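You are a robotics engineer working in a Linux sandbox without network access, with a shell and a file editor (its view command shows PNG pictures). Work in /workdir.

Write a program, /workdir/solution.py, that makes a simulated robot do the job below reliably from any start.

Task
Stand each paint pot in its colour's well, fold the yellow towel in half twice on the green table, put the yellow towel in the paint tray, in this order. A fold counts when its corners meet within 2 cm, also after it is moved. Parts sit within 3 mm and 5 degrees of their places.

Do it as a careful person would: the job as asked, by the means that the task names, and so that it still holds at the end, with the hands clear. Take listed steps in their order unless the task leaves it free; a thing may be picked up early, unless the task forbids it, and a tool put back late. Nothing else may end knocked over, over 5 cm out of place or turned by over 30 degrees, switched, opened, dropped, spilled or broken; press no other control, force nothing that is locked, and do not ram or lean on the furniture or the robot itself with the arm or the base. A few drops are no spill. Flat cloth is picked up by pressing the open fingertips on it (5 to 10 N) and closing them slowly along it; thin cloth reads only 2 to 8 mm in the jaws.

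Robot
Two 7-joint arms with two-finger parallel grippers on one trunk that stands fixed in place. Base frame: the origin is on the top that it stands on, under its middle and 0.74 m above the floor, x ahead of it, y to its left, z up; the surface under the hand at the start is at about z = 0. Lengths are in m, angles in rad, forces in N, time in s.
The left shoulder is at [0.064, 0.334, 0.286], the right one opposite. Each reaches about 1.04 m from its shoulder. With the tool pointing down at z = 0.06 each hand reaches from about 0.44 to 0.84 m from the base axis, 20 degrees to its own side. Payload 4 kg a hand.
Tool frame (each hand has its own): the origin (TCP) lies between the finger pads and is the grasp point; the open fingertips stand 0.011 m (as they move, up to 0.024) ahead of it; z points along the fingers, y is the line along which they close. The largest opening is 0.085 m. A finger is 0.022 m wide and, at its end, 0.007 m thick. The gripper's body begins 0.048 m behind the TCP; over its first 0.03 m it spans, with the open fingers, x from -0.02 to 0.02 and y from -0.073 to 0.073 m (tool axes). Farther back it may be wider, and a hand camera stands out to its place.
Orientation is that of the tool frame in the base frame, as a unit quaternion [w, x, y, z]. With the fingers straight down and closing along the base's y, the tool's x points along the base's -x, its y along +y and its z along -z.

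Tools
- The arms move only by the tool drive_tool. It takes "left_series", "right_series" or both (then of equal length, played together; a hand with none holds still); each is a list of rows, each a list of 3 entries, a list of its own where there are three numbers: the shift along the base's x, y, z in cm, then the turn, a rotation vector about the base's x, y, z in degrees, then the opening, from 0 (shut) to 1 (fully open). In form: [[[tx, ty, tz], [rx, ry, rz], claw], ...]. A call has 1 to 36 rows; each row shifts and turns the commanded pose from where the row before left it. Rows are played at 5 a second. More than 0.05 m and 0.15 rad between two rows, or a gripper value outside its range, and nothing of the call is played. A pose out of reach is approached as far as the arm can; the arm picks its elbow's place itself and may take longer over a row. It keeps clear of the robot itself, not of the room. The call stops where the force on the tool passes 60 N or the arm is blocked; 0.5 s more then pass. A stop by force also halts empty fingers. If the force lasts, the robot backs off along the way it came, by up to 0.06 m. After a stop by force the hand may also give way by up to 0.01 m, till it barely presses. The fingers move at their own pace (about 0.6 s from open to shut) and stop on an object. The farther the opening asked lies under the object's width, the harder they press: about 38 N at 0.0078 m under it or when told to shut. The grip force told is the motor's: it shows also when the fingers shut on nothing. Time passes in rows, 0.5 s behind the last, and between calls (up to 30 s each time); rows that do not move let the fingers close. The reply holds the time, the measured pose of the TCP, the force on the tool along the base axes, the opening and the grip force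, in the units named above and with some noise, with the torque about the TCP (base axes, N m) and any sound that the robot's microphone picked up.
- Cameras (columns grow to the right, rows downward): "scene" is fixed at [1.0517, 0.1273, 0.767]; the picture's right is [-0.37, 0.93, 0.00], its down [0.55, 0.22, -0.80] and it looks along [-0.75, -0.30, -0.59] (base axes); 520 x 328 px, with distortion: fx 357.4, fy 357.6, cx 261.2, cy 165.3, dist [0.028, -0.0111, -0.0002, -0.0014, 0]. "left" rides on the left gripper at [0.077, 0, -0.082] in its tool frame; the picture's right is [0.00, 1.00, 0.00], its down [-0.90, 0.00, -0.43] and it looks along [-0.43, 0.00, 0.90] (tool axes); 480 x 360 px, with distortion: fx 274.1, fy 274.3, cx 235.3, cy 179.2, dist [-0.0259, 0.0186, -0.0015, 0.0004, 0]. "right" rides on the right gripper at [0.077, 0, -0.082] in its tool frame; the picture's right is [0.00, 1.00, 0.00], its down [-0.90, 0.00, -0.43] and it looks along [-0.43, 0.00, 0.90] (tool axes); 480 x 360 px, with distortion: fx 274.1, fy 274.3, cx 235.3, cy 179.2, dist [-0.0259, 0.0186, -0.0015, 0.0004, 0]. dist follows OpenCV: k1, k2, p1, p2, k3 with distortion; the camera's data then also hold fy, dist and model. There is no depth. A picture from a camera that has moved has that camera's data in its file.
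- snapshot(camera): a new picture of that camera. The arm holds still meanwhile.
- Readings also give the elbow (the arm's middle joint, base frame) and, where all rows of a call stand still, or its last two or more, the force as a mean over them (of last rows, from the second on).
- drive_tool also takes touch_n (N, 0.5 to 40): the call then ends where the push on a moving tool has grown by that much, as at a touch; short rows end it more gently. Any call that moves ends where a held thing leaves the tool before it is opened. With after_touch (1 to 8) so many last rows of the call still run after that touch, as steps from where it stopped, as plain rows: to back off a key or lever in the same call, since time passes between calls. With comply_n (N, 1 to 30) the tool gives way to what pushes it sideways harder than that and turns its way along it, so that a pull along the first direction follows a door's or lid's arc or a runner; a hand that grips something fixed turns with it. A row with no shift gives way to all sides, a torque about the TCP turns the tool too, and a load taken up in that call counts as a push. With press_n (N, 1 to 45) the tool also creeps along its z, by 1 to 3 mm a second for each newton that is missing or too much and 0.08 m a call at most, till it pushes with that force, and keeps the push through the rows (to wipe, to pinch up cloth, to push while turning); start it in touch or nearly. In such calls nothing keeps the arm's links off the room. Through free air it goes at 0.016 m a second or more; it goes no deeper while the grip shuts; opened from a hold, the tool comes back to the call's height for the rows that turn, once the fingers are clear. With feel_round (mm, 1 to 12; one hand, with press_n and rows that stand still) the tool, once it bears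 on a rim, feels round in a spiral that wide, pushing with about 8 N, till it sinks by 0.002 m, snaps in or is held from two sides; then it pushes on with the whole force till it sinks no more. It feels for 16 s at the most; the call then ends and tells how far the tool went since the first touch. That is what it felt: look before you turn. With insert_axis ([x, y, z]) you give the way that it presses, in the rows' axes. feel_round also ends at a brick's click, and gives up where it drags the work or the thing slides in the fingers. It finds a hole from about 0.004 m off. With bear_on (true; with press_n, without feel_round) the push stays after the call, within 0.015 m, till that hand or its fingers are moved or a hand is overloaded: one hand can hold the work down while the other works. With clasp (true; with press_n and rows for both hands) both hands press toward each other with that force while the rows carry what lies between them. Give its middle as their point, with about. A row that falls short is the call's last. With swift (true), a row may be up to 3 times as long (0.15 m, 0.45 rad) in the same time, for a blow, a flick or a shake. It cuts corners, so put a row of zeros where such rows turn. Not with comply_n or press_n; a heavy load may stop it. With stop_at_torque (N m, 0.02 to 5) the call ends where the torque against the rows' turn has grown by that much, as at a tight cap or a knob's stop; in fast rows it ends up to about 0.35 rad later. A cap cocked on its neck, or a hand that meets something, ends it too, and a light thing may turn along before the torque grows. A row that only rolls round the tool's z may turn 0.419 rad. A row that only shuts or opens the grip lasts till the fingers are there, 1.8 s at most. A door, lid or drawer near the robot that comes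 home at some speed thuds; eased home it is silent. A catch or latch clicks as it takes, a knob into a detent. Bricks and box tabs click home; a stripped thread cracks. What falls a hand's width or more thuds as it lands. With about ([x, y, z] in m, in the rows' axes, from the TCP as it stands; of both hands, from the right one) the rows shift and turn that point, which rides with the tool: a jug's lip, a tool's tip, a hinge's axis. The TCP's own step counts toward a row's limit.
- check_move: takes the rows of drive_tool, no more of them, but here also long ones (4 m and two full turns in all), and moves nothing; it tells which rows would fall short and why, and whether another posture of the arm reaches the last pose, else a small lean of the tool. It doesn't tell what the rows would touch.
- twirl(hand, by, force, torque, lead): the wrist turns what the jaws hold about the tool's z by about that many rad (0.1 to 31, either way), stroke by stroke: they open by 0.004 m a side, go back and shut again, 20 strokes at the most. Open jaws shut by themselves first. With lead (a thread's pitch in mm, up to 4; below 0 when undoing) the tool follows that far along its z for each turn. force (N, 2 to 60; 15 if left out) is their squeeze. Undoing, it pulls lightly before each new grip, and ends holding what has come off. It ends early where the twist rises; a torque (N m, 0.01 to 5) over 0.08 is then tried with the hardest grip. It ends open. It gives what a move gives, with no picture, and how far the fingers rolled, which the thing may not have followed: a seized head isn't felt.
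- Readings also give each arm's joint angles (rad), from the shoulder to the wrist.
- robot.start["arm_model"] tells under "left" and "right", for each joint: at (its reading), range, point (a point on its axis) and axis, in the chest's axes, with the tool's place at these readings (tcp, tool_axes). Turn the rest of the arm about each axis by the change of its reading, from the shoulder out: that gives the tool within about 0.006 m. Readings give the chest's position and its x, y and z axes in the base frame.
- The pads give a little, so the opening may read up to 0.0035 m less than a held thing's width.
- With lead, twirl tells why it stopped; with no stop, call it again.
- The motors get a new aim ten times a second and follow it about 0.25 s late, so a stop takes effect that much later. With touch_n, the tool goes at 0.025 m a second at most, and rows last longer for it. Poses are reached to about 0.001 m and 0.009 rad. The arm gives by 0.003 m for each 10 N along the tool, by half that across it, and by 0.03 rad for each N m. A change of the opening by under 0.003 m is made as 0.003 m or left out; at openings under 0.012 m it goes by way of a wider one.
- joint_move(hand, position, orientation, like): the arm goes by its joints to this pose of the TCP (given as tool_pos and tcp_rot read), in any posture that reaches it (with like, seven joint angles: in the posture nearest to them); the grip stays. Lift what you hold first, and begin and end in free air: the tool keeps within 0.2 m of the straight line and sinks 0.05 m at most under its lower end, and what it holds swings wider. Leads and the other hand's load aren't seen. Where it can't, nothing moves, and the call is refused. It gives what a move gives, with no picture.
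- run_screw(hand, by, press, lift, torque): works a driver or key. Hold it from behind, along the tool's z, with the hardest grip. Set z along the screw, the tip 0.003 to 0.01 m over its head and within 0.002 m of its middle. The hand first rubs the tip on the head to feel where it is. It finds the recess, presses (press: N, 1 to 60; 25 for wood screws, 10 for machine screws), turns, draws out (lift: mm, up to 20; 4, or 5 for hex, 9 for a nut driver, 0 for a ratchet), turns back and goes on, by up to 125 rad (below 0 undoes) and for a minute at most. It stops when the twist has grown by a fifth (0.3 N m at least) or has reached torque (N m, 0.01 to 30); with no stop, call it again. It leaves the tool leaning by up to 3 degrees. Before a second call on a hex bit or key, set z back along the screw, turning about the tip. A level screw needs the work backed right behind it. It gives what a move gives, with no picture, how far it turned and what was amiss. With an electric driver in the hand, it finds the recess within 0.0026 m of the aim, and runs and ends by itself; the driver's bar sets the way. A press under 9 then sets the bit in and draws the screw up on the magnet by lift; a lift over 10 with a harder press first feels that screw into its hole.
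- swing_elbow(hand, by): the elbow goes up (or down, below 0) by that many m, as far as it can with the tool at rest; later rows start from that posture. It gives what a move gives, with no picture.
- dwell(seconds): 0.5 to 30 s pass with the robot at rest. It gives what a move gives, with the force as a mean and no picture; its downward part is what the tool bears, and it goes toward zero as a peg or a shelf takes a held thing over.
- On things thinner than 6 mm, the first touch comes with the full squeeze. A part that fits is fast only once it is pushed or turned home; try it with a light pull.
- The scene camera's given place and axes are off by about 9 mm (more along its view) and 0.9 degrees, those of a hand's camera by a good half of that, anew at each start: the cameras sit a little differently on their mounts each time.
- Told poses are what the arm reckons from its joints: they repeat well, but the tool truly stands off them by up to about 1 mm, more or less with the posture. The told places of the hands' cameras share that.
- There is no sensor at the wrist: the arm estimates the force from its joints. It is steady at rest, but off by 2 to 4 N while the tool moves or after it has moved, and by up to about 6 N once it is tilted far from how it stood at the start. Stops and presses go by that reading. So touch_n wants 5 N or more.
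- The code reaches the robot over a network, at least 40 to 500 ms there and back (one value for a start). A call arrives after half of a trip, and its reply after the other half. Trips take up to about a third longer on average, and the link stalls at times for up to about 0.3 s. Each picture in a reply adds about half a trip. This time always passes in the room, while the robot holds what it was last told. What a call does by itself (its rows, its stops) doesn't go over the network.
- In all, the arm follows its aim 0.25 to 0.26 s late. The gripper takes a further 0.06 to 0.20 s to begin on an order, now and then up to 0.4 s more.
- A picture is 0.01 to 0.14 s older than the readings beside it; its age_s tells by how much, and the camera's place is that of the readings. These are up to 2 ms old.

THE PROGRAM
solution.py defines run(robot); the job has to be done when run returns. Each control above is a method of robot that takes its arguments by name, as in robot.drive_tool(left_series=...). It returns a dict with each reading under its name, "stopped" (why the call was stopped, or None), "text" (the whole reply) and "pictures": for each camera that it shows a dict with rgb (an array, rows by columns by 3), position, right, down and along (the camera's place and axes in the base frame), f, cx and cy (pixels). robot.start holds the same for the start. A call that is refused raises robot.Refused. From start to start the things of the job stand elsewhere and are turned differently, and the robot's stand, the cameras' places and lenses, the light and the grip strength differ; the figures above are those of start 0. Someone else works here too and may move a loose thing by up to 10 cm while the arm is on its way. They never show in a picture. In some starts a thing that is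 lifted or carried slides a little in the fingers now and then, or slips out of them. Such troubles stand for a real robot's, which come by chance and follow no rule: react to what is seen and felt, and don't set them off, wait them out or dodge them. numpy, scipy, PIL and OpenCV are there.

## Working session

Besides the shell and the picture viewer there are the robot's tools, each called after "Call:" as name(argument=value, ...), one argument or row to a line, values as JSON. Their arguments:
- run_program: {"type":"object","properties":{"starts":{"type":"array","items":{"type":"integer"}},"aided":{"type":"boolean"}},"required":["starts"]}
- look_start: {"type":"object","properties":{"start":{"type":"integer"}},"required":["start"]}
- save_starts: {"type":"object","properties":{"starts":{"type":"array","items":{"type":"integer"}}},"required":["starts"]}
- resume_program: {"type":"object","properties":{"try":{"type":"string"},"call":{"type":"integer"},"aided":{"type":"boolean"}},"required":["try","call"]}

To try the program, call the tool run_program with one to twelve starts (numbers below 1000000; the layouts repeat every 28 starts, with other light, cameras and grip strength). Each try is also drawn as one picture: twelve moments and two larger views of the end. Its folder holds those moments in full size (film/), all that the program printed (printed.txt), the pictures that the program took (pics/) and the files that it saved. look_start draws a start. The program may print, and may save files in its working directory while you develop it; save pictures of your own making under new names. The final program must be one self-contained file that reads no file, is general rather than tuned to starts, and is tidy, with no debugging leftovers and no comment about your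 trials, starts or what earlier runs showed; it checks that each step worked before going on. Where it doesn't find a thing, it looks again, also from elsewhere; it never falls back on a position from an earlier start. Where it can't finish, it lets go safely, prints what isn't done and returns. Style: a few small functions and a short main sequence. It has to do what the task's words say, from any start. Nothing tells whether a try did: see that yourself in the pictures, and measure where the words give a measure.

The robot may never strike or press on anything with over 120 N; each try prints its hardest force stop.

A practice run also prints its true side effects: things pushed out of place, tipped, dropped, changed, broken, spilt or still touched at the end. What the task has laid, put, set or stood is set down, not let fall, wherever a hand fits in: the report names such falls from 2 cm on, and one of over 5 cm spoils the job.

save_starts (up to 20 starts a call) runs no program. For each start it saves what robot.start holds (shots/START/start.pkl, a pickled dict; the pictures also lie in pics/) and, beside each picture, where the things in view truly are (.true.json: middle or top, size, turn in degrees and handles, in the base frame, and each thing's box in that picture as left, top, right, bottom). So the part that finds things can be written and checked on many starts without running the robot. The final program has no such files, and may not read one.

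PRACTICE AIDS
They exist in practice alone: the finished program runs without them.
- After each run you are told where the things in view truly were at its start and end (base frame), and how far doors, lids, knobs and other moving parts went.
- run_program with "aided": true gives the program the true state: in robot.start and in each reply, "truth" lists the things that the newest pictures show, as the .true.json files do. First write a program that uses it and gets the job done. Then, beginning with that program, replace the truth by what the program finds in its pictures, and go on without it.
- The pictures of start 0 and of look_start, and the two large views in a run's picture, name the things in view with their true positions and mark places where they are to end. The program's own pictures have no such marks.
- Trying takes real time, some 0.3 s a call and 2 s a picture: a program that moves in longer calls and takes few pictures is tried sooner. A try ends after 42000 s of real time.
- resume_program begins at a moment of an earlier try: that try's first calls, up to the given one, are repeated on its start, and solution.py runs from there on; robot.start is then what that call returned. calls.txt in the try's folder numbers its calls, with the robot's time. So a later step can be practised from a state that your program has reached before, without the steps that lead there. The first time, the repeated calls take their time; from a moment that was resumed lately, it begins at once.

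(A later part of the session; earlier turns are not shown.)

```bash
cd /workdir; cat dev/p3_pots.py
```

```text
# ---------------------------------------------------------------- looking about

CAMERA, SIGHT = np.array([0.077, 0.0, -0.082]), np.array([-0.29, 0.0, 0.957])
BALL = unit(np.array([p for p in np.ndindex(3, 3, 3) if p != (1, 1, 1)]) - 1.0)


def view_pose(arms, hand, xy, height, twist=None):
    """The cost and pose for seeing xy from a height, with the last joint near twist; (inf, None) without one."""
    poses = np.array([pose_at(xy, 0, yaw, tilt) for yaw in range(0, 360, 15) for tilt in (0, 12, -12, 25, -25, 38, 50)])
    axes = tool_axes(poses)
    sight = axes @ SIGHT
    poses[:, :3] += sight * height / sight[:, 2:] - axes @ CAMERA
    if twist is None:
        twist = arms.twist(hand, arms.pose(hand))
    costs = np.abs(poses[:, 4]) / 12 + np.abs(arms.twist(hand, poses) - twist) / 60
    costs[arms.room(hand, poses, 1.0, other=arms.rest_pose(other_hand(hand))) < 0.006] = np.inf
    return (costs.min(), poses[np.argmin(costs)]) if np.isfinite(costs.min()) else (np.inf, None)


class Eyes:
    """Looks through the cameras and keeps what they have shown of the tray and the pots."""

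    def __init__(self, arms):
        self.arms = arms
        self.mounts = {camera: np.zeros(6) for camera in HANDS + ("scene",)}
        self.balance = {camera: (0, 0, 5) for camera in self.mounts}
        self.tray = self.palette = None
        self.pots, self.seated = {}, set()
        self.hand = HANDS[0]

    def robot_parts(self, camera):
        """Convex bodies for the parts of the robot that may stand in a camera's way."""
        arms, balls, fingers = self.arms, [TRUNK], []
        for hand in HANDS:
            pose, half = arms.pose(hand), arms.gap(hand) / 2
            own = arm_balls(hand, pose, arms.opening[hand], np.array(arms.reading[hand + "_elbow"]))
            balls.append(own[21:] if hand == camera else own)
            tip = finger_length(2 * half / FULL_GAP) + 0.001
            boxes = (0.012, [half - 0.0005, half + 0.011], [-0.02, tip]), (0.02, [half, 0.075], [-0.06, -0.012])
            fingers += [carried(pose, np.array([[x, side * y, z] for x in (-wide, wide) for y in ys for z in zs]))
                        for side in (1, -1) for wide, ys, zs in boxes]
        return fingers + [ball[:3] + ball[3] * BALL for ball in np.vstack(balls)]

    def picture(self, camera):
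        data = self.arms.robot.snapshot(camera=camera)["pictures"][camera]
        picture = Picture(data, self.mounts[camera], self.robot_parts(camera), self.balance[camera])
        self.balance[camera] = picture.balance
        return picture

    def look(self, xy, height, hands=HANDS, twist=None):
        """A hand camera's picture of a place, or None where no hand gets a view of it."""
        views = [(*view_pose(self.arms, hand, xy, height, twist), hand) for hand in hands]
        for _, pose, hand in sorted(views, key=lambda view: view[0] + (view[2] != self.hand)):
            if pose is not None and not self.arms.go(hand, pose, 1.0):
                self.hand = hand
                return self.picture(hand)
        return None

    def find_workplace(self):
        """Finds table and tray roughly in the scene camera's picture."""
        for attempt in range(3):
            picture = self.picture("scene")
            table_score, self.arms.table = find_table(picture)
            tray_score, self.tray = find_tray(picture, Rectangle(self.arms.table.middle, 0, [0.5, 0.5]),
                                              range(0, 360, 5), 0.006)
            self.note_towel(picture)
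            if table_score > 0.25 and tray_score > 0.35:
                return
            self.arms.rest(HANDS[attempt % 2])
        raise GiveUp("the green table with the paint tray was not found")

    def tray_in(self, picture):
        """The share of the tray's edges that a picture shows, and the place where they fit best."""
        fits = []
        for flip in (0, 180):
            _, tray = find_tray(picture, Rectangle(self.tray.middle, 0, [0.11, 0.11]),
                                self.tray.yaw + flip + np.arange(-12, 13, 1.5), 0.002)
            place, share, count = fit_edges(lambda numbers: [tray_edges(picture, numbers, self.seated)], tray.place(),
                                            np.array([0.01, 0.01, 3]), (5, 3))
            fits.append((share * (count > 90), place))
        return best_of(fits)

    def calibrate(self):
        """Measures the tray, the table's front edge and how the hand cameras sit, from views with the hands turned."""
        views = []
        for hand in sorted(HANDS, key=lambda hand: distance(SHOULDER[hand][:2], self.tray.middle)):
            for twist, along in ((0, 0.02), (-110, -0.04), (110, 0.09)):
                picture = self.look(self.tray.world([along, -0.06]), 0.33, [hand], twist)
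                share, place = (0, None) if picture is None else self.tray_in(picture)
                if picture is not None:
                    views.append((hand, picture))
                if share > 0.3:
                    self.tray = Rectangle(place[:2], place[2], TRAY_HALF)
        pictures = [picture for _, picture in views]

        def model(numbers):
            mounts = dict(zip(HANDS, numbers[3:].reshape(2, 6)))
            return [tray_edges(picture.remount(mounts[hand]), numbers[:3], self.seated) for hand, picture in views]

        spread = np.r_[0.01, 0.01, 2, np.tile([0.001, 0.001] + [0.0015] * 4, 2)]
        fits = [fit_edges(model, np.r_[self.tray.world(slip * (WELLS[1] - WELLS[0])), self.tray.yaw, np.zeros(12)],
                          spread, (10, 7, 5, 3, 2, 2)) for slip in (0, -1, 1)] if views else []
        share, numbers = best_of((share, numbers) for numbers, share, _ in fits)
        if share < 0.6:
            raise GiveUp("the hand cameras did not find the paint tray")
        model(numbers)
        self.tray = Rectangle(numbers[:2], numbers[2], TRAY_HALF)
        self.mounts.update(zip(HANDS, numbers[3:].reshape(2, 6)))
        if self.palette is None:
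            self.read_labels(pictures)
        self.measure_front_edge(pictures)

    def survey(self):
        """Finds table, tray and towel, and the pots that are in view meanwhile."""
        self.find_workplace()
        self.calibrate()
        heap = self.arms.things["towel"]
        picture = self.look(heap[:, :2].mean(0), 0.4) if len(heap) else None
        if picture is not None:
            self.note_towel(picture)
            self.note_pots(picture)

    def read_labels(self, pictures):
        points = raised(self.tray.world(LABELS[:, None] + [[-0.007, 0], [0, 0], [0.007, 0]]), TRAY_TOP)
        colours, seen = map(np.array, zip(*[picture.look_at(points) for picture in pictures]))
        if not seen.any((0, 2)).all():
            raise GiveUp("not all the wells' colours could be seen")
        self.palette = np.array([np.median(colours[:, k][seen[:, k]], 0) for k in range(len(WELLS))])

    def measure_front_edge(self, pictures):
        """Shifts and turns the table to where the green ends in these pictures."""
        table, ends = self.arms.table, []
        grid = np.mgrid[-0.5:0.5:0.01, -0.07:0.07:0.001].transpose(1, 2, 0)[..., ::-1] + [TABLE_HALF[0], 0]
        for picture in pictures:
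            colours, seen = picture.look_at(raised(table.world(grid), 0))
            green = is_green(colours) & seen
            last = np.maximum(grid.shape[1] - 1 - np.argmax(ndimage.binary_opening(green, np.ones((1, 6)))[:, ::-1], 1), 0)
            ends += [grid[row, k] for row, k in enumerate(last) if k < grid.shape[1] - 8 and seen[row, k:k + 8].all()]
        if len(ends) > 20:
            x, y = np.transpose(ends)
            slope, shift = least_squares(lambda line: line[0] * y + line[1] - x, [0, np.median(x)], loss="cauchy",
                                         f_scale=0.002).x
            self.arms.table = Rectangle(table.world([shift + 0.001 - TABLE_HALF[0], 0]),
                                        table.yaw - np.degrees(slope), TABLE_HALF)

    def follow_tray(self, picture):
        """Measures the tray anew in a close picture; False if it is no longer where it stood."""
        place, share, count = fit_edges(lambda numbers: [tray_edges(picture, numbers, self.seated)], self.tray.place(),
                                        np.array([0.004, 0.004, 0.3]), (9, 4, 2))
        found = share > 0.5 and count > 20
        if found:
            self.tray = Rectangle(place[:2], place[2], TRAY_HALF)
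            for number in self.seated:
                self.keep(number, self.well(number))
        return found

    def well(self, number):
        """A pot as it stands in its well."""
        return Pot(raised(self.tray.world(WELLS[number]), TRAY_FLOOR + POT_HEIGHT / 2))

    def note_towel(self, picture):
        """Keeps the hands off the heap that the towel lies in."""
        grid = self.arms.table.world(plan_grid(self.arms.table, 0.003))
        colours, seen = picture.look_at(raised(grid, 0.025))
        heap = largest_patch(ndimage.binary_closing(is_yellow(colours) & seen & (self.tray.depth(grid) < 0), iterations=4))
        depth = ndimage.distance_transform_edt(heap)[::8, ::8] * 0.003
        radii = np.minimum(0.02 + 0.7 * depth[depth > 0], 0.085)
        self.arms.things["towel"] = np.c_[raised(grid[::8, ::8][depth > 0], 0), radii]

    def masks(self, picture):
        """The pots' colours in a picture, without the label and the well that share each."""
        masks = pot_masks(picture, self.palette)
        for number, (label, well) in enumerate(zip(LABELS, WELLS)):
            shapes = [Rectangle(label, 0, LABEL_HALF + 0.002).corners()]
            if number not in self.seated:
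                shapes.append(well + (WELL_RADIUS + 0.002) * direction(np.arange(0, 360, 30)))
            for shape in shapes:
                masks[number][:, picture.shadow(raised(self.tray.world(shape), TRAY_TOP))] = False
        return masks

    def keep(self, number, pot):
        """Notes where a pot is, or with None that it is not known."""
        self.pots.pop(number, None), self.arms.things.pop(number, None)
        if pot is not None:
            self.pots[number], self.arms.things[number] = pot, pot.balls()

    def fallen(self):
        """The known pots that do not stand on the table."""
        return {number for number, pot in self.pots.items() if pot.axis[2] < 0.95 or self.tray.depth(pot.middle) > 0
                or pot.middle[2] > POT_HEIGHT / 2 + 0.006}

    def confirm(self, number, picture):
        """True if a close picture shows the standing pot, which is then measured in it with its neighbours."""
        if number in self.note_pots(picture):
            return True
        score, pot = fit_pot([(picture, self.masks(picture)[number])], upright, self.pots[number].middle[:2],
                             [0.004] * 2, 0.005)
        self.keep(number, pot)
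        return score > 0.35

    def check_seated(self, numbers, picture):
        """Counts these pots as seated where a picture shows them in their wells; True if all are."""
        self.seated.update(numbers)
        self.follow_tray(picture)
        masks = self.masks(picture)
        for number in numbers:
            well = self.well(number)
            score, pot = fit_pot([(picture, masks[number])], lambda shift: Pot(well.middle + raised(shift, 0)), [0, 0],
                                 [0.004] * 2, 0.004, POT_HEIGHT)
            self.keep(number, well)
            if score < 0.25 or distance(pot.middle, well.middle) > 0.003:
                self.seated.remove(number)
                self.keep(number, None)
        return self.seated.issuperset(numbers)

    def note_pots(self, picture):
        """Notes the pots that stand on the table in a picture; gives their numbers."""
        masks, found = self.masks(picture), []
        for number in set(range(len(WELLS))) - self.seated - self.fallen():
            score, pot = standing_pot(picture, masks[number], self.arms.table)
            if score > 0.45 and self.tray.depth(pot.middle) < 0:
                self.keep(number, pot)
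                found.append(number)
        return found

    def inspect(self, number, xy):
        """Measures a pot that may have fallen over near xy from two sides; None if it is not there."""
        first = self.look(xy, 0.24)
        if first is None or not colour_patches(first, self.masks(first)[number], self.arms.table):
            return None
        twist = self.arms.twist(self.hand, self.arms.pose(self.hand))
        second = self.look(xy, 0.24, [self.hand], twist - np.copysign(120, twist)) or first
        views = [(picture, self.masks(picture)[number]) for picture in (first, second)]
        patches = [colour_patches(*view, self.arms.table) for view in views]
        crossings = sorted((crossing(first.position, a, second.position, b) for a in patches[0] for b in patches[1]),
                           key=lambda pair: pair[0])
        score, pot = best_of(fallen_pot(views, middle) for miss, middle in crossings[:3]
                             if miss < 0.012 and -0.01 < middle[2] < 0.11)
        return pot if score > 0.35 else None

    def found_in_well(self, number):
        picture = self.look(self.well(number).middle[:2], 0.24)
        return picture is not None and self.check_seated([number], picture)

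    def search(self, number, near=None):
        """Looks for a pot near where it was, then where the scene camera shows its colour, then all over the table."""
        self.keep(number, None)
        if near is not None and not (self.tray.depth(near) > 0 and self.found_in_well(number)):
            self.keep(number, self.inspect(number, near))
        if number in self.pots:
            return
        scene, table = self.picture("scene"), self.arms.table
        hints = [middle[:2] for middle in colour_patches(scene, pot_masks(scene, self.palette)[number], table)
                 if self.tray.depth(middle) < 0.0]
        places = [table.world([x, y]) for y in (-0.45, -0.15, 0.15, 0.45) for x in (0.22, 0.0, -0.2)]
        suspects = []
        for xy in hints[:3] + sorted(places, key=lambda xy: 0 if near is None else distance(xy, near)):
            picture = self.look(xy, 0.34)
            if picture is not None:
                if number in self.note_pots(picture):
                    return
                masks = self.masks(picture)[number]
                suspects += [(overlap(picture, masks, Pot(middle)), middle[:2])
                             for middle in colour_patches(picture, masks, table)]
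        self.found_in_well(number)
        for _, xy in sorted(suspects, key=lambda suspect: -suspect[0])[:4]:
            if number not in self.pots:
                self.keep(number, self.inspect(number, xy))


# ---------------------------------------------------------------- the pots

POT_OPENING, POT_GRIP, CARRY_HEIGHT = 0.62, 0.3, 0.062
Move = namedtuple("Move", "cost hand take put target")


def holding_poses(pot, yaws):
    """Poses that hold a pot by its lid, and for each how far the hand leans against the pot's axis."""
    yaws, against = [grid.ravel() for grid in np.meshgrid(yaws, np.arange(-168, 181, 12))]
    tilts = wrap(against + np.degrees(np.arctan2(direction(yaws) @ pot.axis[:2], pot.axis[2])))
    poses = np.c_[np.tile(pot.rim(POT_HEIGHT - LID_HEIGHT / 2, 0, 0), (len(yaws), 1)), yaws, tilts, 0 * yaws]
    poses[:, :3] -= 0.01 * tool_axes(poses)[..., 2]
    lowest = pot.hull()[:, 2].min() + 0.004 + TIP * np.cos(np.radians(tilts)) + 0.011 * np.abs(np.sin(np.radians(tilts)))
    poses[:, 2] = np.maximum(poses[:, 2], lowest)
    return poses[np.abs(tilts) <= 61], against[np.abs(tilts) <= 61]


def holds(arms, number, pot, yaws=None):
    """The best way to hold a pot at a place, as (cost, pose), for each hand and lean against the pot's axis."""
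    if yaws is None:
        yaws = np.arange(0, 360, 15) if abs(pot.axis[2]) > 0.99 else heading(pot.axis) + np.array([0, 180])
    (poses, against), best = holding_poses(pot, yaws), {}
    for hand in HANDS:
        resting = arms.rest_pose(other_hand(hand))
        room = np.min([arms.room(hand, poses + [0, 0, rise, 0, 0, 0], POT_OPENING, [number], resting)
                       for rise in (0, 0.03, CARRY_HEIGHT)], 0)
        costs = (np.abs(poses[:, 4]) / 12 + 400 * np.maximum(0.012 - room, 0) + np.abs(arms.twist(hand, poses)) / 90
                 + distance(poses[:, :2], SHOULDER[hand][:2]))
        for k in sorted(np.flatnonzero(room > 0.001), key=lambda k: -costs[k]):
            best[hand, against[k]] = costs[k], poses[k]
    return best


def transfer(takes, puts, target):
    """The cheapest move that takes and puts with the same grip."""
    return min((Move(takes[key][0] + puts[key][0], key[0], takes[key][1], puts[key][1], target)
                for key in takes if key in puts), key=lambda move: move.cost, default=None)


def free_spots(arms, eyes, number):
    """Places on the table with room for a pot, the nearest to it first."""
    spots = arms.table.world(plan_grid(arms.table, 0.05).reshape(-1, 2))
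    others = np.vstack([TRUNK] + [balls for name, balls in arms.things.items() if name != number])
    clear = ball_gap(raised(raised(spots, 0.02), 0.02)[:, None], others) > 0.035
    spots = spots[clear & (arms.table.depth(spots) > 0.07) & (eyes.tray.depth(spots) < -0.06)]
    return spots[np.argsort(distance(spots, eyes.pots[number].middle[:2]))]


def plan_move(arms, eyes, number):
    """Into the well if one grip can do that, else upright to a handier spot, else laid so that it can be stood up."""
    pot, well = eyes.pots[number], eyes.well(number)
    takes, at_well = holds(arms, number, pot), holds(arms, number, well, eyes.tray.yaw + np.array([0, 180]))
    direct = transfer(takes, at_well, well) if pot.axis[2] > 0.9 else None
    if direct or not takes:
        return direct

    def by_way_of(stops, onward):
        ways = []
        for stop in stops:
            there = holds(arms, number, stop)
            first = transfer(takes, there, stop)
            second = first and transfer(there, onward(stop), None)
            if second:
                ways.append(first._replace(cost=first.cost + second.cost + 10 * distance(stop.middle, pot.middle)))
            if len(ways) == 8:
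                break
        return min(ways, key=lambda way: way.cost, default=None)

    spots = free_spots(arms, eyes, number)
    return by_way_of((upright(spot) for spot in spots), lambda stop: at_well) or by_way_of(
        (Pot(raised(spot, LID_RADIUS), axis) for spot in spots[:20] for axis in raised(direction(np.r_[:360:45]), 0)),
        lambda stop: holds(arms, number, upright(stop.middle[:2])))


def in_hand(pot, pose):
    axes = tool_axes(pose)
    return Pot((pot.middle - pose[:3]) @ axes, pot.axis @ axes)


def held_at(held, pose):
    axes = tool_axes(pose)
    return Pot(pose[:3] + axes @ held.middle, axes @ held.axis)


def pose_for(held, target, near):
    """The pose close to near that brings a held pot onto target."""
    turn = Rotation.align_vectors([target.axis], [held_at(held, near).axis])[0].as_matrix()
    pose = np.r_[near[:3], tool_angles(turn @ tool_axes(near), near[3])]
    pose[:3] += target.middle - held_at(held, pose).middle
    return pose


def measure_held(view, held, pose):
    """How the pot sits in the hand now; it may have slid or turned between the pads."""
    lid, down = held.rim(POT_HEIGHT - LID_HEIGHT / 2, 0, 0), -tool_axes(pose)[2]

    def slid(numbers):
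        turn = Rotation.from_rotvec([0, numbers[3], 0]).as_matrix()
        return held_at(Pot(lid + turn @ (held.middle - lid) + numbers[:3], turn @ held.axis), pose)

    score, pot = fit_pot([view], slid, np.zeros(4), [0.0007, 0.0007, 0.0007, 0.01], 0.002)
    other_score, other = best_of(fit_pot([view], slid, np.r_[drop * down, turn], [0.004, 0.001, 0.004, 0.15], 0.004)
                                 for drop in (0, 0.005, 0.01) for turn in (0, -0.25, 0.25))
    return in_hand(other if other_score > 1.2 * score else pot, pose)


def holding_pot(arms, hand):
    return 0.0275 < arms.gap(hand) < 0.038


def let_go(arms, hand):
    arms.load.pop(hand, None)
    arms.grip({hand: POT_OPENING})
    arms.move(hand, lifted(arms.pose(hand), CARRY_HEIGHT), step=0.03)


def reach_pot(arms, eyes, number):
    """Brings an open hand over a pot and makes sure that it is there; gives the planned move, or None."""
    for _ in range(4):
        if number not in eyes.pots:
            eyes.search(number)
        move = plan_move(arms, eyes, number) if number in eyes.pots.keys() - eyes.seated else None
        if move is None or arms.go(move.hand, lifted(move.take, CARRY_HEIGHT), POT_OPENING, 0.12):
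            return None
        expected, eyes.hand = eyes.pots[number].middle, move.hand
        if number in eyes.fallen():
            return move
        if not eyes.confirm(number, eyes.picture(move.hand)):
            eyes.search(number, expected[:2])
            continue
        shift = eyes.pots[number].middle - expected
        move.take[:3] += shift
        if np.linalg.norm(shift) < 0.015 and arms.room(move.hand, move.take, None, [number], False)[0] > -0.003:
            return move
    return None


def lower_pot(arms, hand, goal, height):
    """Lines the pot up at a height over goal and lowers it till it touches; True if it came all the way down."""
    arms.move(hand, lifted(goal, height + 0.02), lifted(goal, height + 0.001), step=0.03)
    arms.move(hand, lifted(goal, height))
    arms.move(hand, lifted(goal, -0.003), step=0.005, touch_n=10)
    return arms.pose(hand)[2] - goal[2] < 0.007


def put_pot(arms, eyes, number, move, held):
    """Carries the held pot to the move's target and sets it down; False if it is not there in the end."""
    hand, target = move.hand, move.target
    into_well = eyes.tray.depth(target.middle) > 0
    hovers = [lifted(move.put, CARRY_HEIGHT) + np.r_[aside * into_well * eyes.tray.axes[1], 0, 0, 0, 0]
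              for aside in (0.055, -0.055, 0)]
    hover = next((pose for pose in hovers if arms.room(hand, pose)[0] > 0), hovers[-1])
    for attempt in range(3):
        if arms.travel(hand, hover, lowest=hover[2]) or not holding_pot(arms, hand):
            return False
        picture = eyes.picture(hand)
        held = measure_held((picture, eyes.masks(picture)[number]), held, arms.pose(hand))
        picture.hide([held_at(held, arms.pose(hand)).hull(0.003)])
        if into_well:
            if not eyes.follow_tray(picture):
                return False
            target = eyes.well(number)
        goal = pose_for(held, target, move.put)
        down = lower_pot(arms, hand, goal, TRAY_TOP if into_well else 0.01)
        if into_well and attempt and not down and holding_pot(arms, hand):
            arms.play({hand: np.array([arms.pose(hand)] * 3)}, press_n=8, feel_round=3, insert_axis=[0, 0, -1])
            down = arms.pose(hand)[2] - goal[2] < 0.007
        if down and holding_pot(arms, hand):
            let_go(arms, hand)
            eyes.keep(number, target)
            if into_well:
                eyes.check_seated([number], eyes.picture(hand))
            elif number in eyes.fallen():
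                eyes.search(number, target.middle[:2])
            return number in eyes.seated or not into_well
    return False


def move_pot(arms, eyes, number):
    """Moves a pot one step towards its well; False if that did not work."""
    move = reach_pot(arms, eyes, number)
    if move is None:
        return False
    hand, pot = move.hand, eyes.pots[number]
    arms.move(hand, lifted(move.take, 0.03), step=0.02)
    arms.move(hand, move.take, step=0.005, touch_n=10)
    if distance(arms.pose(hand)[:3], move.take[:3]) < 0.006:
        arms.grip({hand: POT_GRIP})
    taken_at = arms.pose(hand)
    if holding_pot(arms, hand):
        held = in_hand(pot, taken_at)
        held.middle[1] = held.axis[1] = 0
        arms.load[hand] = held.balls()
        eyes.keep(number, None)
        if put_pot(arms, eyes, number, move, held):
            return True
    astray = holding_pot(arms, hand)
    if astray and not arms.travel(hand, lifted(taken_at, 0.03), lowest=taken_at[2] + CARRY_HEIGHT):
        lower_pot(arms, hand, taken_at, 0.01)
    let_go(arms, hand)
    near = arms.pose(hand)[:2]
    if astray:
        eyes.survey()
    eyes.search(number, near)
    return False


def fill_wells(arms, eyes):
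    """Stands every pot in its well, starting at the robot's end of the row."""
    effort = np.zeros(len(WELLS))
    while True:
        waiting = [number for number in range(len(WELLS)) if number not in eyes.seated]
        if not waiting:
            picture = eyes.look(eyes.tray.world([0, -0.08]), 0.36)
            if picture is None or eyes.check_seated(range(len(WELLS)), picture):
                return
            effort += 0.5
            continue
        number = min(waiting, key=lambda k: int(effort[k]))
        if effort[number] >= 4:
            raise GiveUp(f"{len(waiting)} of the pots could not be stood in their wells")
        effort[number] += 0.15 if move_pot(arms, eyes, number) else 0.5
```

```bash
cd /workdir; cat dev/p2_vision.py
```

```text
# ---------------------------------------------------------------- pictures

# A colour is [log red/green, log green/blue, log brightness], balanced so that the table has TABLE_COLOUR.
TABLE_COLOUR, WOOD_COLOUR = np.array([-0.31, 0.10, 0.0]), np.array([0.11, 0.30, 0.6])
CLOTH_YELLOW, CLOTH_WHITE = np.array([0.08, 0.72, 0.4]), np.array([0.0, 0.03, 0.5])
UP = np.array([0.0, 0.0, 1.0])


def raised(xy, z):
    xy = np.asarray(xy, float)
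    return np.concatenate([xy, np.broadcast_to(z, xy.shape[:-1])[..., None]], -1)


def colour_gap(a, b):
    return np.sqrt((a - b) ** 2 @ np.float32([1, 1, 0.09]))


def is_green(colours):
    return distance(colours[..., :2], TABLE_COLOUR[:2]) < 0.13


def is_yellow(colours):
    return (colours[..., 0] > -0.11) & (colours[..., 1] > 0.4)


def largest_patch(mask):
    labels, _ = ndimage.label(mask)
    return ndimage.binary_fill_holes(labels == 1 + np.argmax(np.bincount(labels.ravel(), minlength=2)[1:]))


def crossing(eye_a, a, eye_b, b):
    """By how much two lines of sight miss each other, and the point between them."""
    rays = unit(np.array([a - eye_a, b - eye_b]))
    lengths = np.linalg.lstsq(np.c_[rays[0], -rays[1]], eye_b - eye_a, rcond=1e-2)[0]
    ends = np.array([eye_a, eye_b]) + lengths[:, None] * rays
    return distance(*ends), ends.mean(0)


class Picture:
    """A picture with its camera; mount corrects the camera's told place (m) and axes (rad), in its own axes."""

    def __init__(self, data, mount=np.zeros(6), hidden=(), balance=(0, 0, 5)):
        self.data, self.rgb = data, data["rgb"].astype(np.float32)
        self.focal, self.centre = np.array([data["f"], data["fy"]]), np.array([data["cx"], data["cy"]])
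        self.remount(mount)
        light = np.log(cv2.GaussianBlur(self.rgb, (0, 0), 0.6) + 8)
        colours = np.stack([light[..., 0] - light[..., 1], light[..., 1] - light[..., 2], light.max(-1)], -1)
        green = (colours[..., 0] < -0.15) & (colours[..., 1] - colours[..., 0] > 0.2) & (colours[..., 2] > 3.9)
        self.balance = np.median(colours[green], 0) - TABLE_COLOUR if green.mean() > 0.05 else np.array(balance)
        self.colours = (colours - self.balance).astype(np.float32)
        self.clear = np.ones(self.rgb.shape[:2], np.float32)
        self.hide(hidden)

    def remount(self, mount):
        told = np.array([self.data[name] for name in ("right", "down", "along")], float)
        self.axes = Rotation.from_rotvec(mount[3:]).as_matrix() @ told
        self.position = self.data["position"] + mount[:3] @ told
        return self

    def hide(self, bodies):
        """Leaves out what lies behind these convex bodies, each given by its corner points."""
        for points in bodies:
            self.clear[self.shadow(points)] = 0

    def shadow(self, points):
        """The pixels that a convex body covers."""
        mask = np.zeros(self.clear.shape, np.uint8)
        points = points[(points - self.position) @ self.axes[2] > 0.01]
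        if len(points) > 2:
            cv2.fillConvexPoly(mask, cv2.convexHull(np.int32(self.pixels(points) * 8)), 1, shift=3)
        return mask > 0

    def pixels(self, points):
        local = (points - self.position) @ self.axes.T
        flat = local[..., :2] / np.maximum(local[..., 2:], 1e-3)
        spread = np.minimum(np.sum(flat ** 2, -1, keepdims=True), 1.6)
        k1, k2, p1, p2, _ = self.data["dist"]
        flat = flat * (1 + k1 * spread + k2 * spread ** 2 + 2 * flat @ [[p2], [p1]]) + spread * [p2, p1]
        return np.clip(flat * self.focal + self.centre, -1e4, 1e4)

    def on_level(self, pixels, z):
        """Where the rays through these pixels meet the height z."""
        lens = np.array([[self.focal[0], 0, self.centre[0]], [0, self.focal[1], self.centre[1]], [0, 0, 1]])
        flat = cv2.undistortPoints(np.reshape(pixels, (-1, 1, 2)).astype(float), lens, np.array(self.data["dist"]))
        rays = raised(flat.reshape(np.shape(pixels)), 1.0) @ self.axes
        return self.position[:2] + rays[..., :2] * (self.position[2] - z) / np.maximum(-rays[..., 2:], 1e-3)

    @staticmethod
    def read(image, pixels):
        flat = np.float32(pixels).reshape(len(pixels), -1, 2)
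        values = cv2.remap(image, flat[..., 0], flat[..., 1], cv2.INTER_LINEAR)
        return values.reshape(pixels.shape[:-1] + image.shape[2:])

    def look_at(self, points):
        """The colours at these points, and whether they are in view."""
        pixels = self.pixels(points)
        return self.read(self.colours, pixels), self.read(self.clear, pixels) > 0.99

    def edge_marks(self, points, tangents, reach):
        """The nearest strong edge across each point's tangent: its pixel, its normal, and if it is in view."""
        pixels = self.pixels(points)
        normals = left_of(unit(self.pixels(points + 1e-3 * tangents) - pixels))
        steps = np.arange(-reach - 1.5, reach + 1.6, 0.5)
        across = pixels[:, None] + steps[:, None] * normals[:, None]
        profile = self.read(self.rgb, across)
        slopes = profile[:, 4:] - profile[:, :-4]
        strength = np.linalg.norm(slopes - 0.6 * slopes.mean(-1, keepdims=True), axis=-1)
        nearness = np.exp(-0.5 * (steps[3:-3] / reach) ** 2)
        best = np.argmax(strength[:, 1:-1] * nearness, 1) + 1
        before, peak, after = (strength[np.arange(len(best)), best + k] for k in (-1, 0, 1))
        offset = steps[best + 2] + np.clip(0.25 * (before - after) / np.minimum(before + after - 2 * peak, -1e-3),
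                                           -0.5, 0.5)
        offset[peak < 5] = np.nan
        return pixels + offset[:, None] * normals, normals, self.read(self.clear, across).min(1) > 0.99


def fit_edges(model, guess, spread, reaches):
    """Fits the numbers of a model to the edges in pictures; also gives the share of edges met, and their count.

    model(numbers) lists a picture, edge points, their tangents and which of them face the camera, for each view."""
    numbers, guess = np.array(guess, float), np.array(guess, float)
    for reach in reaches:
        marks = []
        for picture, points, tangents, facing in model(numbers):
            pixels, normals, in_view = picture.edge_marks(points, tangents, reach)
            marks.append((pixels, normals, in_view & facing))

        def misses(values):
            return np.concatenate([np.sum((view[0].pixels(view[1][used]) - pixels[used]) * normals[used], -1)
                                   for view, (pixels, normals, used) in zip(model(values), marks)])

        def costs(scaled):
            missed = np.nan_to_num(misses(guess + scaled * spread)) / (0.2 * reach)
            return np.r_[np.sign(missed) * np.sqrt(np.log1p(missed ** 2)), scaled]

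        numbers = guess + spread * least_squares(costs, (numbers - guess) / spread, method="lm", max_nfev=150).x
    missed = np.abs(misses(numbers))
    return numbers, np.sum(missed < 1.0) / max(len(missed), 1), len(missed)


def plan_grid(area, step):
    """Points of a rectangle in its own axes."""
    counts = np.round(area.half / step).astype(int)
    return np.mgrid[-counts[0]:counts[0] + 1, -counts[1]:counts[1] + 1].transpose(1, 2, 0) * step


def best_match(picture, evidence, template, size, z, around, yaws, step):
    """The rectangle of the given half size, near the middle of around, where evidence fits a template best."""
    shape = Rectangle([0, 0], 0, np.add(size, 0.03))
    pattern, found = np.float32(template(plan_grid(shape, step))), []
    for yaw in yaws:
        area = Rectangle(around.middle, yaw, shape.half + around.half)
        grid = plan_grid(area, step)
        colours, seen = picture.look_at(raised(area.world(grid), z))
        scores = cv2.matchTemplate(np.float32(evidence(colours) * seen[..., None]), pattern, cv2.TM_CCORR)
        corner = np.unravel_index(np.argmax(scores), scores.shape)
        middle = grid[tuple(np.add(corner, np.array(pattern.shape[:2]) // 2))]
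        found.append((scores.max() / np.abs(pattern).sum(), Rectangle(area.world(middle), wrap(yaw), size)))
    return max(found, key=lambda match: match[0])


# ---------------------------------------------------------------- table, tray and pots

TABLE_HALF, TRAY_HALF, TRAY_TOP, TRAY_FLOOR = (0.34, 0.59), (0.175, 0.136), 0.026, 0.005
WELLS = np.array([[0.038 * (k - 4), -0.101] for k in range(9)])
LABELS, LABEL_HALF, WELL_RADIUS = WELLS * [1, 0] + [0, -0.1275], np.array([0.01395, 0.0064]), 0.0164
POT_HEIGHT, LID_HEIGHT, LID_RADIUS, BODY_RADIUS, CHAMFER = 0.047, 0.0105, 0.0167, 0.0159, 0.0025


def find_table(picture):
    """The table, its x pointing from the robot's stand to its front edge."""
    def green(colours):
        return np.where(is_green(colours), 1.0, -0.5)[..., None]

    def template(grid):
        return np.where(Rectangle([0, 0], 0, TABLE_HALF).depth(grid) > 0, 1.0, -1.0)[..., None]

    _, rough = best_match(picture, green, template, TABLE_HALF, 0, Rectangle([0.2, 0], 0, [0.5, 0.5]),
                          range(-90, 90, 5), 0.015)
    return best_match(picture, green, template, TABLE_HALF, 0, Rectangle(rough.middle, 0, [0.04, 0.04]),
                      rough.yaw + np.arange(-4, 4.1, 0.5), 0.005)


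def find_tray(picture, around, yaws, step):
    """The tray: wood with a row of dark wells, green all round it and nowhere in it."""
    def wood_and_green(colours):
        tint = np.exp(-(distance(colours[..., :2], WOOD_COLOUR[:2]) / 0.22) ** 2)
        wood = np.clip(2 * tint, 0, 1) * np.clip((colours[..., 2] - 0.05) / 0.2, 0, 1)
        return np.stack([2 * wood - 1, 2.0 * is_green(colours) - 1], -1)

    def template(grid):
        depth = Rectangle([0, 0], 0, TRAY_HALF).depth(grid)
        in_well = distance(grid[..., None, :], WELLS).min(-1) < WELL_RADIUS
        return np.stack([np.select([in_well, depth > 0.05, depth > 0], [-3.0, 0.2, 0.7], -0.5),
                         np.select([depth > 0.05, depth > 0], [-0.2, -0.7], 0.7)], -1)

    return best_match(picture, wood_and_green, template, TRAY_HALF, TRAY_TOP, around, yaws, step)


def sides_of(half, count):
    """Points along the four sides of a rectangle about the origin, and their outward normals."""
    normals = np.repeat(direction(np.arange(0, 360, 90)), count, 0)
    return (normals + left_of(normals) * np.tile(np.linspace(-0.7, 0.7, count), 4)[:, None]) * half, normals


def tray_edges(picture, place, seated=()):
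    """Outline, labels and empty wells of a tray that stands at [x, y, yaw], and the lids of the pots in it."""
    tray, ring = Rectangle(place[:2], place[2], TRAY_HALF), direction(np.arange(0, 360, 15))
    label, label_normals = sides_of(LABEL_HALF, 3)
    shapes = [(*sides_of(tray.half, 16), TRAY_TOP)] + [(middle + label, label_normals, TRAY_TOP) for middle in LABELS]
    shapes += [(well + LID_RADIUS * ring[3::6], ring[3::6], TRAY_FLOOR + POT_HEIGHT) if number in seated
               else (well + WELL_RADIUS * ring, ring, TRAY_TOP) for number, well in enumerate(WELLS)]
    points = np.vstack([raised(tray.world(xy), z) for xy, _, z in shapes])
    normals = raised(np.vstack([normals for _, normals, _ in shapes]) @ tray.axes, 0)
    sight = picture.position - points
    facing = (np.sum(sight * normals, -1) < 0) | (np.arange(len(points)) >= len(shapes[0][0]))
    for rise in (0.009, 0.018, 0.026):
        passing = tray.local(points + sight * rise / sight[:, 2:])
        facing &= (distance(passing[:, None], WELLS[list(seated)]).min(1, initial=1) > 0.02) | (points[:, 2] > TRAY_TOP)
    return picture, points, np.cross(UP, normals), facing


class Pot:
    """A pot's middle and its axis, which points from the foot to the lid."""

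    def __init__(self, middle, axis=UP):
        self.middle, self.axis = np.array(middle, float), unit(np.array(axis, float))
        self.across = unit(np.cross(self.axis, [0.6, 0.48, 0.64]))

    def ring(self, count):
        turns = direction(np.arange(count) * 360 / count)
        return turns @ [self.across, np.cross(self.axis, self.across)]

    def rim(self, height, radius, outward):
        return self.middle + (height - POT_HEIGHT / 2) * self.axis + radius * outward

    def hull(self, margin=0.0):
        return np.vstack([self.rim(height, radius + margin, self.ring(16)) for height, radius in (
            (-margin, BODY_RADIUS), (POT_HEIGHT - LID_HEIGHT, LID_RADIUS), (POT_HEIGHT + margin, LID_RADIUS))])

    def balls(self):
        return balls_along(self.rim(0.012, 0, 0), self.rim(0.035, 0, 0), 2, 0.02)

    def edges(self, picture, hidden_below=-1.0):
        """The rims of lid and foot, and the two sides of lid and body as the camera sees them."""
        ring, eye = self.ring(36), picture.position - self.middle
        above, level = eye @ self.axis, np.cross(np.cross(self.axis, eye), self.axis)
        side_on, lean = abs(above) < 2.5 * np.linalg.norm(level), BODY_RADIUS / max(np.linalg.norm(level), 0.02)
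        near_side = (ring @ eye > LID_RADIUS) & side_on
        grazed = [lean * unit(level) + way * np.sqrt(1 - lean ** 2) * np.cross(self.axis, unit(level)) for way in (1, -1)]
        sides = [self.rim(height, BODY_RADIUS if height < 0.035 else LID_RADIUS, outward)
                 for outward in grazed for height in (*np.linspace(0.005, 0.029, 7), 0.04, 0.042, 0.044)]
        points = np.vstack([self.rim(POT_HEIGHT, LID_RADIUS, ring), self.rim(POT_HEIGHT - LID_HEIGHT, LID_RADIUS, ring),
                            self.rim(CHAMFER, BODY_RADIUS, ring), sides])
        facing = np.r_[near_side | (above > POT_HEIGHT / 2), near_side, near_side | (above < -POT_HEIGHT / 2),
                       np.full(len(sides), side_on)]
        tangents = np.vstack([np.cross(self.axis, ring)] * 3 + [np.tile(self.axis, (len(sides), 1))])
        return picture, points, tangents, facing & (points[:, 2] > hidden_below)


def upright(xy):
    return Pot(raised(xy, POT_HEIGHT / 2))


def pot_masks(picture, palette):
    """For each pot the pixels of its colour: all of them, and those that wood or towel explain less well."""
    shades = [palette, palette * [0.6, 0.6, 1], palette * [0.62, 0.62, 1] - [0.03, 0, 0.5], palette - [0, 0, 0.6]]

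    def gaps_to(colours):
        return np.array([colour_gap(picture.colours, np.float32(colour)) for colour in colours])

    gaps = np.min([gaps_to(shade) for shade in shades], 0)
    ground = gaps_to([TABLE_COLOUR, TABLE_COLOUR - [0, 0, 0.6], CLOTH_WHITE]).min(0)
    loose = (gaps == gaps.min(0)) & (gaps < np.minimum(ground, 0.4)) & (picture.clear > 0)
    strict = loose & (gaps < gaps_to([WOOD_COLOUR, WOOD_COLOUR - [0, 0, 0.5], CLOTH_YELLOW]).min(0) - 0.03)
    return np.stack([loose, strict], 1)


def overlap(picture, masks, pot):
    """How well a pot's outline covers the pixels of its colour round about, from 0 to 1."""
    outline, nearby = picture.shadow(pot.hull()), picture.shadow(pot.hull(0.012))
    in_view = outline & (picture.clear > 0)
    return max(np.sum(mask & outline) / max(np.sum(in_view | (mask & nearby)), 0.7 * outline.sum(), 1)
               for mask in masks)


def colour_patches(picture, masks, table):
    """Middles of the patches in the masks that lie on the table and are about as large as a pot."""
    patches = []
    for mask in masks:
        solid = cv2.morphologyEx(cv2.morphologyEx(np.uint8(mask), cv2.MORPH_CLOSE, None), cv2.MORPH_OPEN, None)
        _, _, stats, centres = cv2.connectedComponentsWithStats(solid)
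        middles = raised(picture.on_level(centres, POT_HEIGHT / 2), POT_HEIGHT / 2)
        sizes = stats[:, cv2.CC_STAT_AREA] * (distance(middles, picture.position) / picture.focal[0]) ** 2
        patches += [middle for middle in middles[(sizes > 0.0005) & (sizes < 0.004) & (table.depth(middles) > 0)]
                    if all(distance(middle, known) > 0.006 for known in patches)]
    return patches


def fit_pot(views, make, guess, spread, play=0.008, hidden_below=-1.0):
    """Fits make(numbers), a pot, to pictures with their masks; gives a score from 0 to 1 and the pot."""
    scale = views[0][0].focal[0] / distance(make(np.array(guess)).middle, views[0][0].position)
    numbers, share, count = fit_edges(lambda values: [make(values).edges(view[0], hidden_below) for view in views],
                                      guess, np.array(spread), np.maximum(np.array([play, 0.003, 0.001]) * scale, 2))
    return share * (count > 15) * np.mean([overlap(*view, make(numbers)) for view in views]), make(numbers)


def best_of(matches):
    return max([(0.0, None), *matches], key=lambda match: match[0])


def standing_pot(picture, masks, table):
    return best_of(fit_pot([(picture, masks)], upright, middle[:2], [0.01] * 2)
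                   for middle in colour_patches(picture, masks, table))


def fallen_pot(views, middle):
    """The pot near middle, in whichever way it lies, that two views show."""
    def turned_from(axis):
        start = Pot(middle, axis)
        return lambda numbers: Pot(middle + numbers[:3], axis + numbers[3:] @ start.ring(4)[:2])

    return best_of(fit_pot(views, turned_from(axis), np.zeros(5), [0.008] * 3 + [0.3] * 2)
                   for axis in [UP, -UP, *raised(direction(np.arange(0, 360, 30)), 0)])
```

```bash
cd /workdir; cat dev/t_held4.py; cat /tmp/e.py 2>/dev/null; cat dev/hooks_pots.py; cat dev/exp12.py; cat dev/p5_main.py
```

```text
import t_held2
from t_held2 import *
files=[]
for d in sorted(glob.glob('runs/017_start*')):
    L=open(d+'/log.txt').read().split('\n'); n=0; first=None
    for l in L:
        if l.startswith('[') and 'snap' in l: n=int(l[1:l.index(']')])
        if l.startswith('HELD'):
            first=first or n; files.append((d,n,first))
        if l.startswith('MOVED'): first=None
part=int(sys.argv[1]); files=files[part::2]
def edges(self,picture,ratio,occl):
    ring, eye = self.ring(36), picture.position - self.middle
    above, level = eye @ self.axis, np.cross(np.cross(self.axis, eye), self.axis)
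    side_on, lean = abs(above) < ratio * np.linalg.norm(level), BODY_RADIUS / max(np.linalg.norm(level), 0.02)
    near_side = (ring @ eye > LID_RADIUS) & side_on
    grazed = [lean * unit(level) + way * np.sqrt(1 - lean ** 2) * np.cross(self.axis, unit(level)) for way in (1, -1)]
    sides = [self.rim(height, BODY_RADIUS if height < 0.035 else LID_RADIUS, outward)
             for outward in grazed for height in (*np.linspace(0.005, 0.029, 7), 0.04, 0.042, 0.044)]
    points = np.vstack([self.rim(POT_HEIGHT, LID_RADIUS, ring), self.rim(POT_HEIGHT - LID_HEIGHT, LID_RADIUS, ring),
                        self.rim(CHAMFER, BODY_RADIUS, ring), sides])
    facing = np.r_[near_side | (above > POT_HEIGHT / 2), near_side, near_side | (above < -POT_HEIGHT / 2), np.full(len(sides), side_on)]
    tangents = np.vstack([np.cross(self.axis, ring)] * 3 + [np.tile(self.axis, (len(sides), 1))])
    return picture, points, tangents, facing
def fit(view,held,pose,guess,spread,play,ratio):
    lid=held.rim(POT_HEIGHT-LID_HEIGHT/2,0,0)
    def slid(n):
        turn=Rotation.from_rotvec([n[4],n[3],0]).as_matrix(); return held_at(Pot(lid+turn@(held.middle-lid)+n[:3],turn@held.axis),pose)
    scale=view[0].focal[0]/distance(slid(np.array(guess)).middle,view[0].position)
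    n,share,count=fit_edges(lambda v:[edges(slid(v),view[0],ratio,0)],guess,np.array(spread),np.maximum(np.array([play,.003,.001])*scale,2))
    return dict(n=n,share=share,count=count,ov=overlap(*view,slid(n)),mid=slid(n).middle,axis=slid(n).axis)
out=[]
for d,n,first in files:
    p,M,_,pose,t=case(d,n); held=Pot(*pickle.load(open(f'{d}/held{first:03d}.pkl','rb'))['held']); down=-tool_axes(pose)[2]
    F=[fit((p,M),held,pose,np.zeros(5),[.0007]*3+[.01,.01],.002,6)]
    F+=[fit((p,M),held,pose,np.r_[drop*down,turn,0],[.002,.001,.003,.08,.04],.003,6) for drop in (0,.004,.008,-.004) for turn in (0,-.2,.2)]
    out.append(dict(d=d,k=n,first=first,t=t,nom=held_at(held,pose).middle,nomaxis=held_at(held,pose).axis,F=F,against=np.degrees(np.arctan2(held.axis[0],-held.axis[2]))))
pickle.dump(out,open(f'/tmp/held{part}.pkl','wb'))
import pickle,numpy as np
np.set_printoptions(precision=1,suppress=True,linewidth=200)
O=sorted(pickle.load(open('/tmp/held0.pkl','rb'))+pickle.load(open('/tmp/held1.pkl','rb')),key=lambda o:(o['d'],o['k']))
tilt=lambda a:np.degrees(np.arccos(min(a[2],1)))
print(len(O))
def err(f,o): return np.linalg.norm((1000*(f['mid']-o['t']['centre']))[:2]), abs(1000*(f['mid']-o['t']['centre']))[2], abs(tilt(f['axis'])-o['t']['tilt'])
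for name,sc in (('met',lambda f:f['share']*f['count']),('met*ov',lambda f:f['share']*f['count']*f['ov']),('share*ov',lambda f:f['share']*f['ov']),('net',lambda f:(2*f['share']-1)*f['count']*f['ov'])):
  for th in (0,1.0,1.05,1.1,1.2):
    E=[]
    for o in O:
        F=o['F']; s=[sc(f) for f in F]; b=int(np.argmax(s[1:]))+1
        E.append(err(F[b] if s[b]>th*s[0] else F[0],o)+(o['k']==o['first'],))
    E=np.array(E); f=E[:,3]>0
    print(name,th,'first n',f.sum(),'xy',np.percentile(E[f,0],[50,90,100]),'z',np.percentile(E[f,1],[90,100]),'tilt',np.percentile(E[f,2],[50,90,100]),(E[f,2]>4).sum(),'| retry xy',np.percentile(E[~f,0],[50,90,100]),'tilt',np.percentile(E[~f,2],[50,90,100]))

NAMES='black green teal blue purple pink red orange yellow'.split()
SPY=None
def tpot(k):
    t=SPY.thing(NAMES[k]+' paint pot') if SPY.truth else None
    return None if t is None else np.r_[t['centre'],t['tilt']]
def hook(owner,name,after=None,before=None):
    f=owner[name] if isinstance(owner,dict) else getattr(owner,name)
    def g(*a,**k):
        if before: before(*a,**k)
        r=f(*a,**k)
        if after: after(r,*a,**k)
        return r
    owner.__setitem__(name,g) if isinstance(owner,dict) else setattr(owner,name,g)
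def _cal(r,e):
    log('CAL tray',e.tray.place(),'table',e.arms.table.place(),'front',e.tray.local(e.arms.table.world([0.34,0])),'mounts',e.mounts['left'],e.mounts['right'],'\n',e.palette.round(2).tolist())
    pickle.dump(dict(mounts=e.mounts,palette=e.palette,tray=e.tray.place(),table=e.arms.table.place()),open('cal.pkl','wb'))
hook(Eyes,'calibrate',_cal)
hook(Eyes,'confirm',lambda r,e,k,p:log('CONFIRM',NAMES[k],r,e.pots[k].middle,e.pots[k].axis,'true',tpot(k)),lambda e,k,p:None)
hook(Eyes,'inspect',lambda r,e,k,xy:log('INSPECT',NAMES[k],xy,None if r is None else (r.middle,r.axis),'true',tpot(k)))
hook(Eyes,'search',None,lambda e,k,near=None:log('SEARCH',NAMES[k],near))
hook(Eyes,'note_pots',lambda r,e,p:log('NOTED',[(NAMES[k],None if tpot(k) is None else round(1000*distance(tpot(k)[:2],e.pots[k].middle[:2]),1)) for k in r]))
hook(Eyes,'follow_tray',lambda r,e,p:log('TRAY',r,e.tray.place()))
hook(Eyes,'check_seated',lambda r,e,ks,p:log('SEATED',list(ks),r,sorted(e.seated)))
hook(globals(),'plan_move',lambda r,a,e,k:log('PLAN',NAMES[k],r and (round(r.cost,1),r.hand,r.take.round(3),r.put.round(3),r.target.axis)))
def _held(r,view,held,pose):
    log('HELD',held.middle,held.axis,'->',r.middle-held.middle,r.axis-held.axis); pickle.dump(dict(held=(held.middle,held.axis),pose=pose),open('held%03d.pkl'%SPY.n,'wb'))
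hook(globals(),'measure_held',_held)
hook(globals(),'lower_pot',lambda r,a,h,goal,height:log('LOWER',r,goal,a.pose(h)-goal))
hook(globals(),'move_pot',lambda r,a,e,k:log('MOVED',NAMES[k],r,tpot(k),'t=%.0f'%a.reading['clock']))
_fit=fit_pot
def fit_pot(*a,**k):
    r=_fit(*a,**k)
    if len(a)>5: log('  seat score %.2f'%r[0],r[1].middle)
    return r
_fe=fit_edges
def fit_edges(model,guess,spread,reaches):
    r=_fe(model,guess,spread,reaches)
    if len(guess)==15 or (len(guess)==3): log('  edges',len(guess),r[0][:3],'share %.2f'%r[1],r[2])
    return r
SIM_CAP,REAL_CAP=1100,6000


def towel_in_tray(eyes):
    """The towel's outline in the tray's axes, or None where the tray holds no towel."""
    picture = eyes.look(eyes.tray.world([0, -0.01]), 0.36)
    if picture is None:
        raise GiveUp("the towel could not be checked in the tray")
    eyes.follow_tray(picture)
    picture.hide([eyes.well(number).hull(0.004) for number in range(len(WELLS))])
    grid = plan_grid(Rectangle([0, 0], 0, [0.25, 0.16]), CELL) + [0, 0.075]
    colours, seen = picture.look_at(raised(eyes.tray.world(grid), 0.012))
    yellow = ndimage.binary_opening(is_yellow(colours) & (colours[..., 1] > 0.53) & seen, iterations=2)
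    outline = Outline(grid, ndimage.binary_closing(yellow, iterations=5), yellow)
    return outline if outline.share > 0.1 and eyes.tray.depth(eyes.tray.world(outline.points.mean(0))) > 0.05 else None


def put_towel_away(arms, eyes):
    """Does whichever step the towel's outline calls for, till it lies folded in the tray."""
    bench = Bench(arms, eyes)
    for _ in range(8):
        try:
            outline = bench.survey()
            step = into_tray if outline.is_folded(2) else second_fold if outline.is_folded(1) else first_fold
            step(bench, outline)
        except Mishap:
            bench.put_down()
            continue
        outline = towel_in_tray(eyes) if step is into_tray else None
        if outline is not None:
            if 2 * outline.box().half.max() > SIZES[2, 0] + 0.025:
                raise GiveUp("the towel lies in the tray, but no longer neatly folded")
            return
    raise GiveUp("the towel is not folded twice and laid in the tray")


def run(robot):
    arms = Arms(robot)
    eyes = Eyes(arms)
    left_to_do = "the pots and the towel"
    try:
        eyes.survey()
        fill_wells(arms, eyes)
        left_to_do = "the towel"
        put_towel_away(arms, eyes)
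    except (GiveUp, robot.Refused) as reason:
        print(f"Not done: {left_to_do}; {reason}.")
    for hand in HANDS if arms.table else ():
        arms.rest(hand)
```

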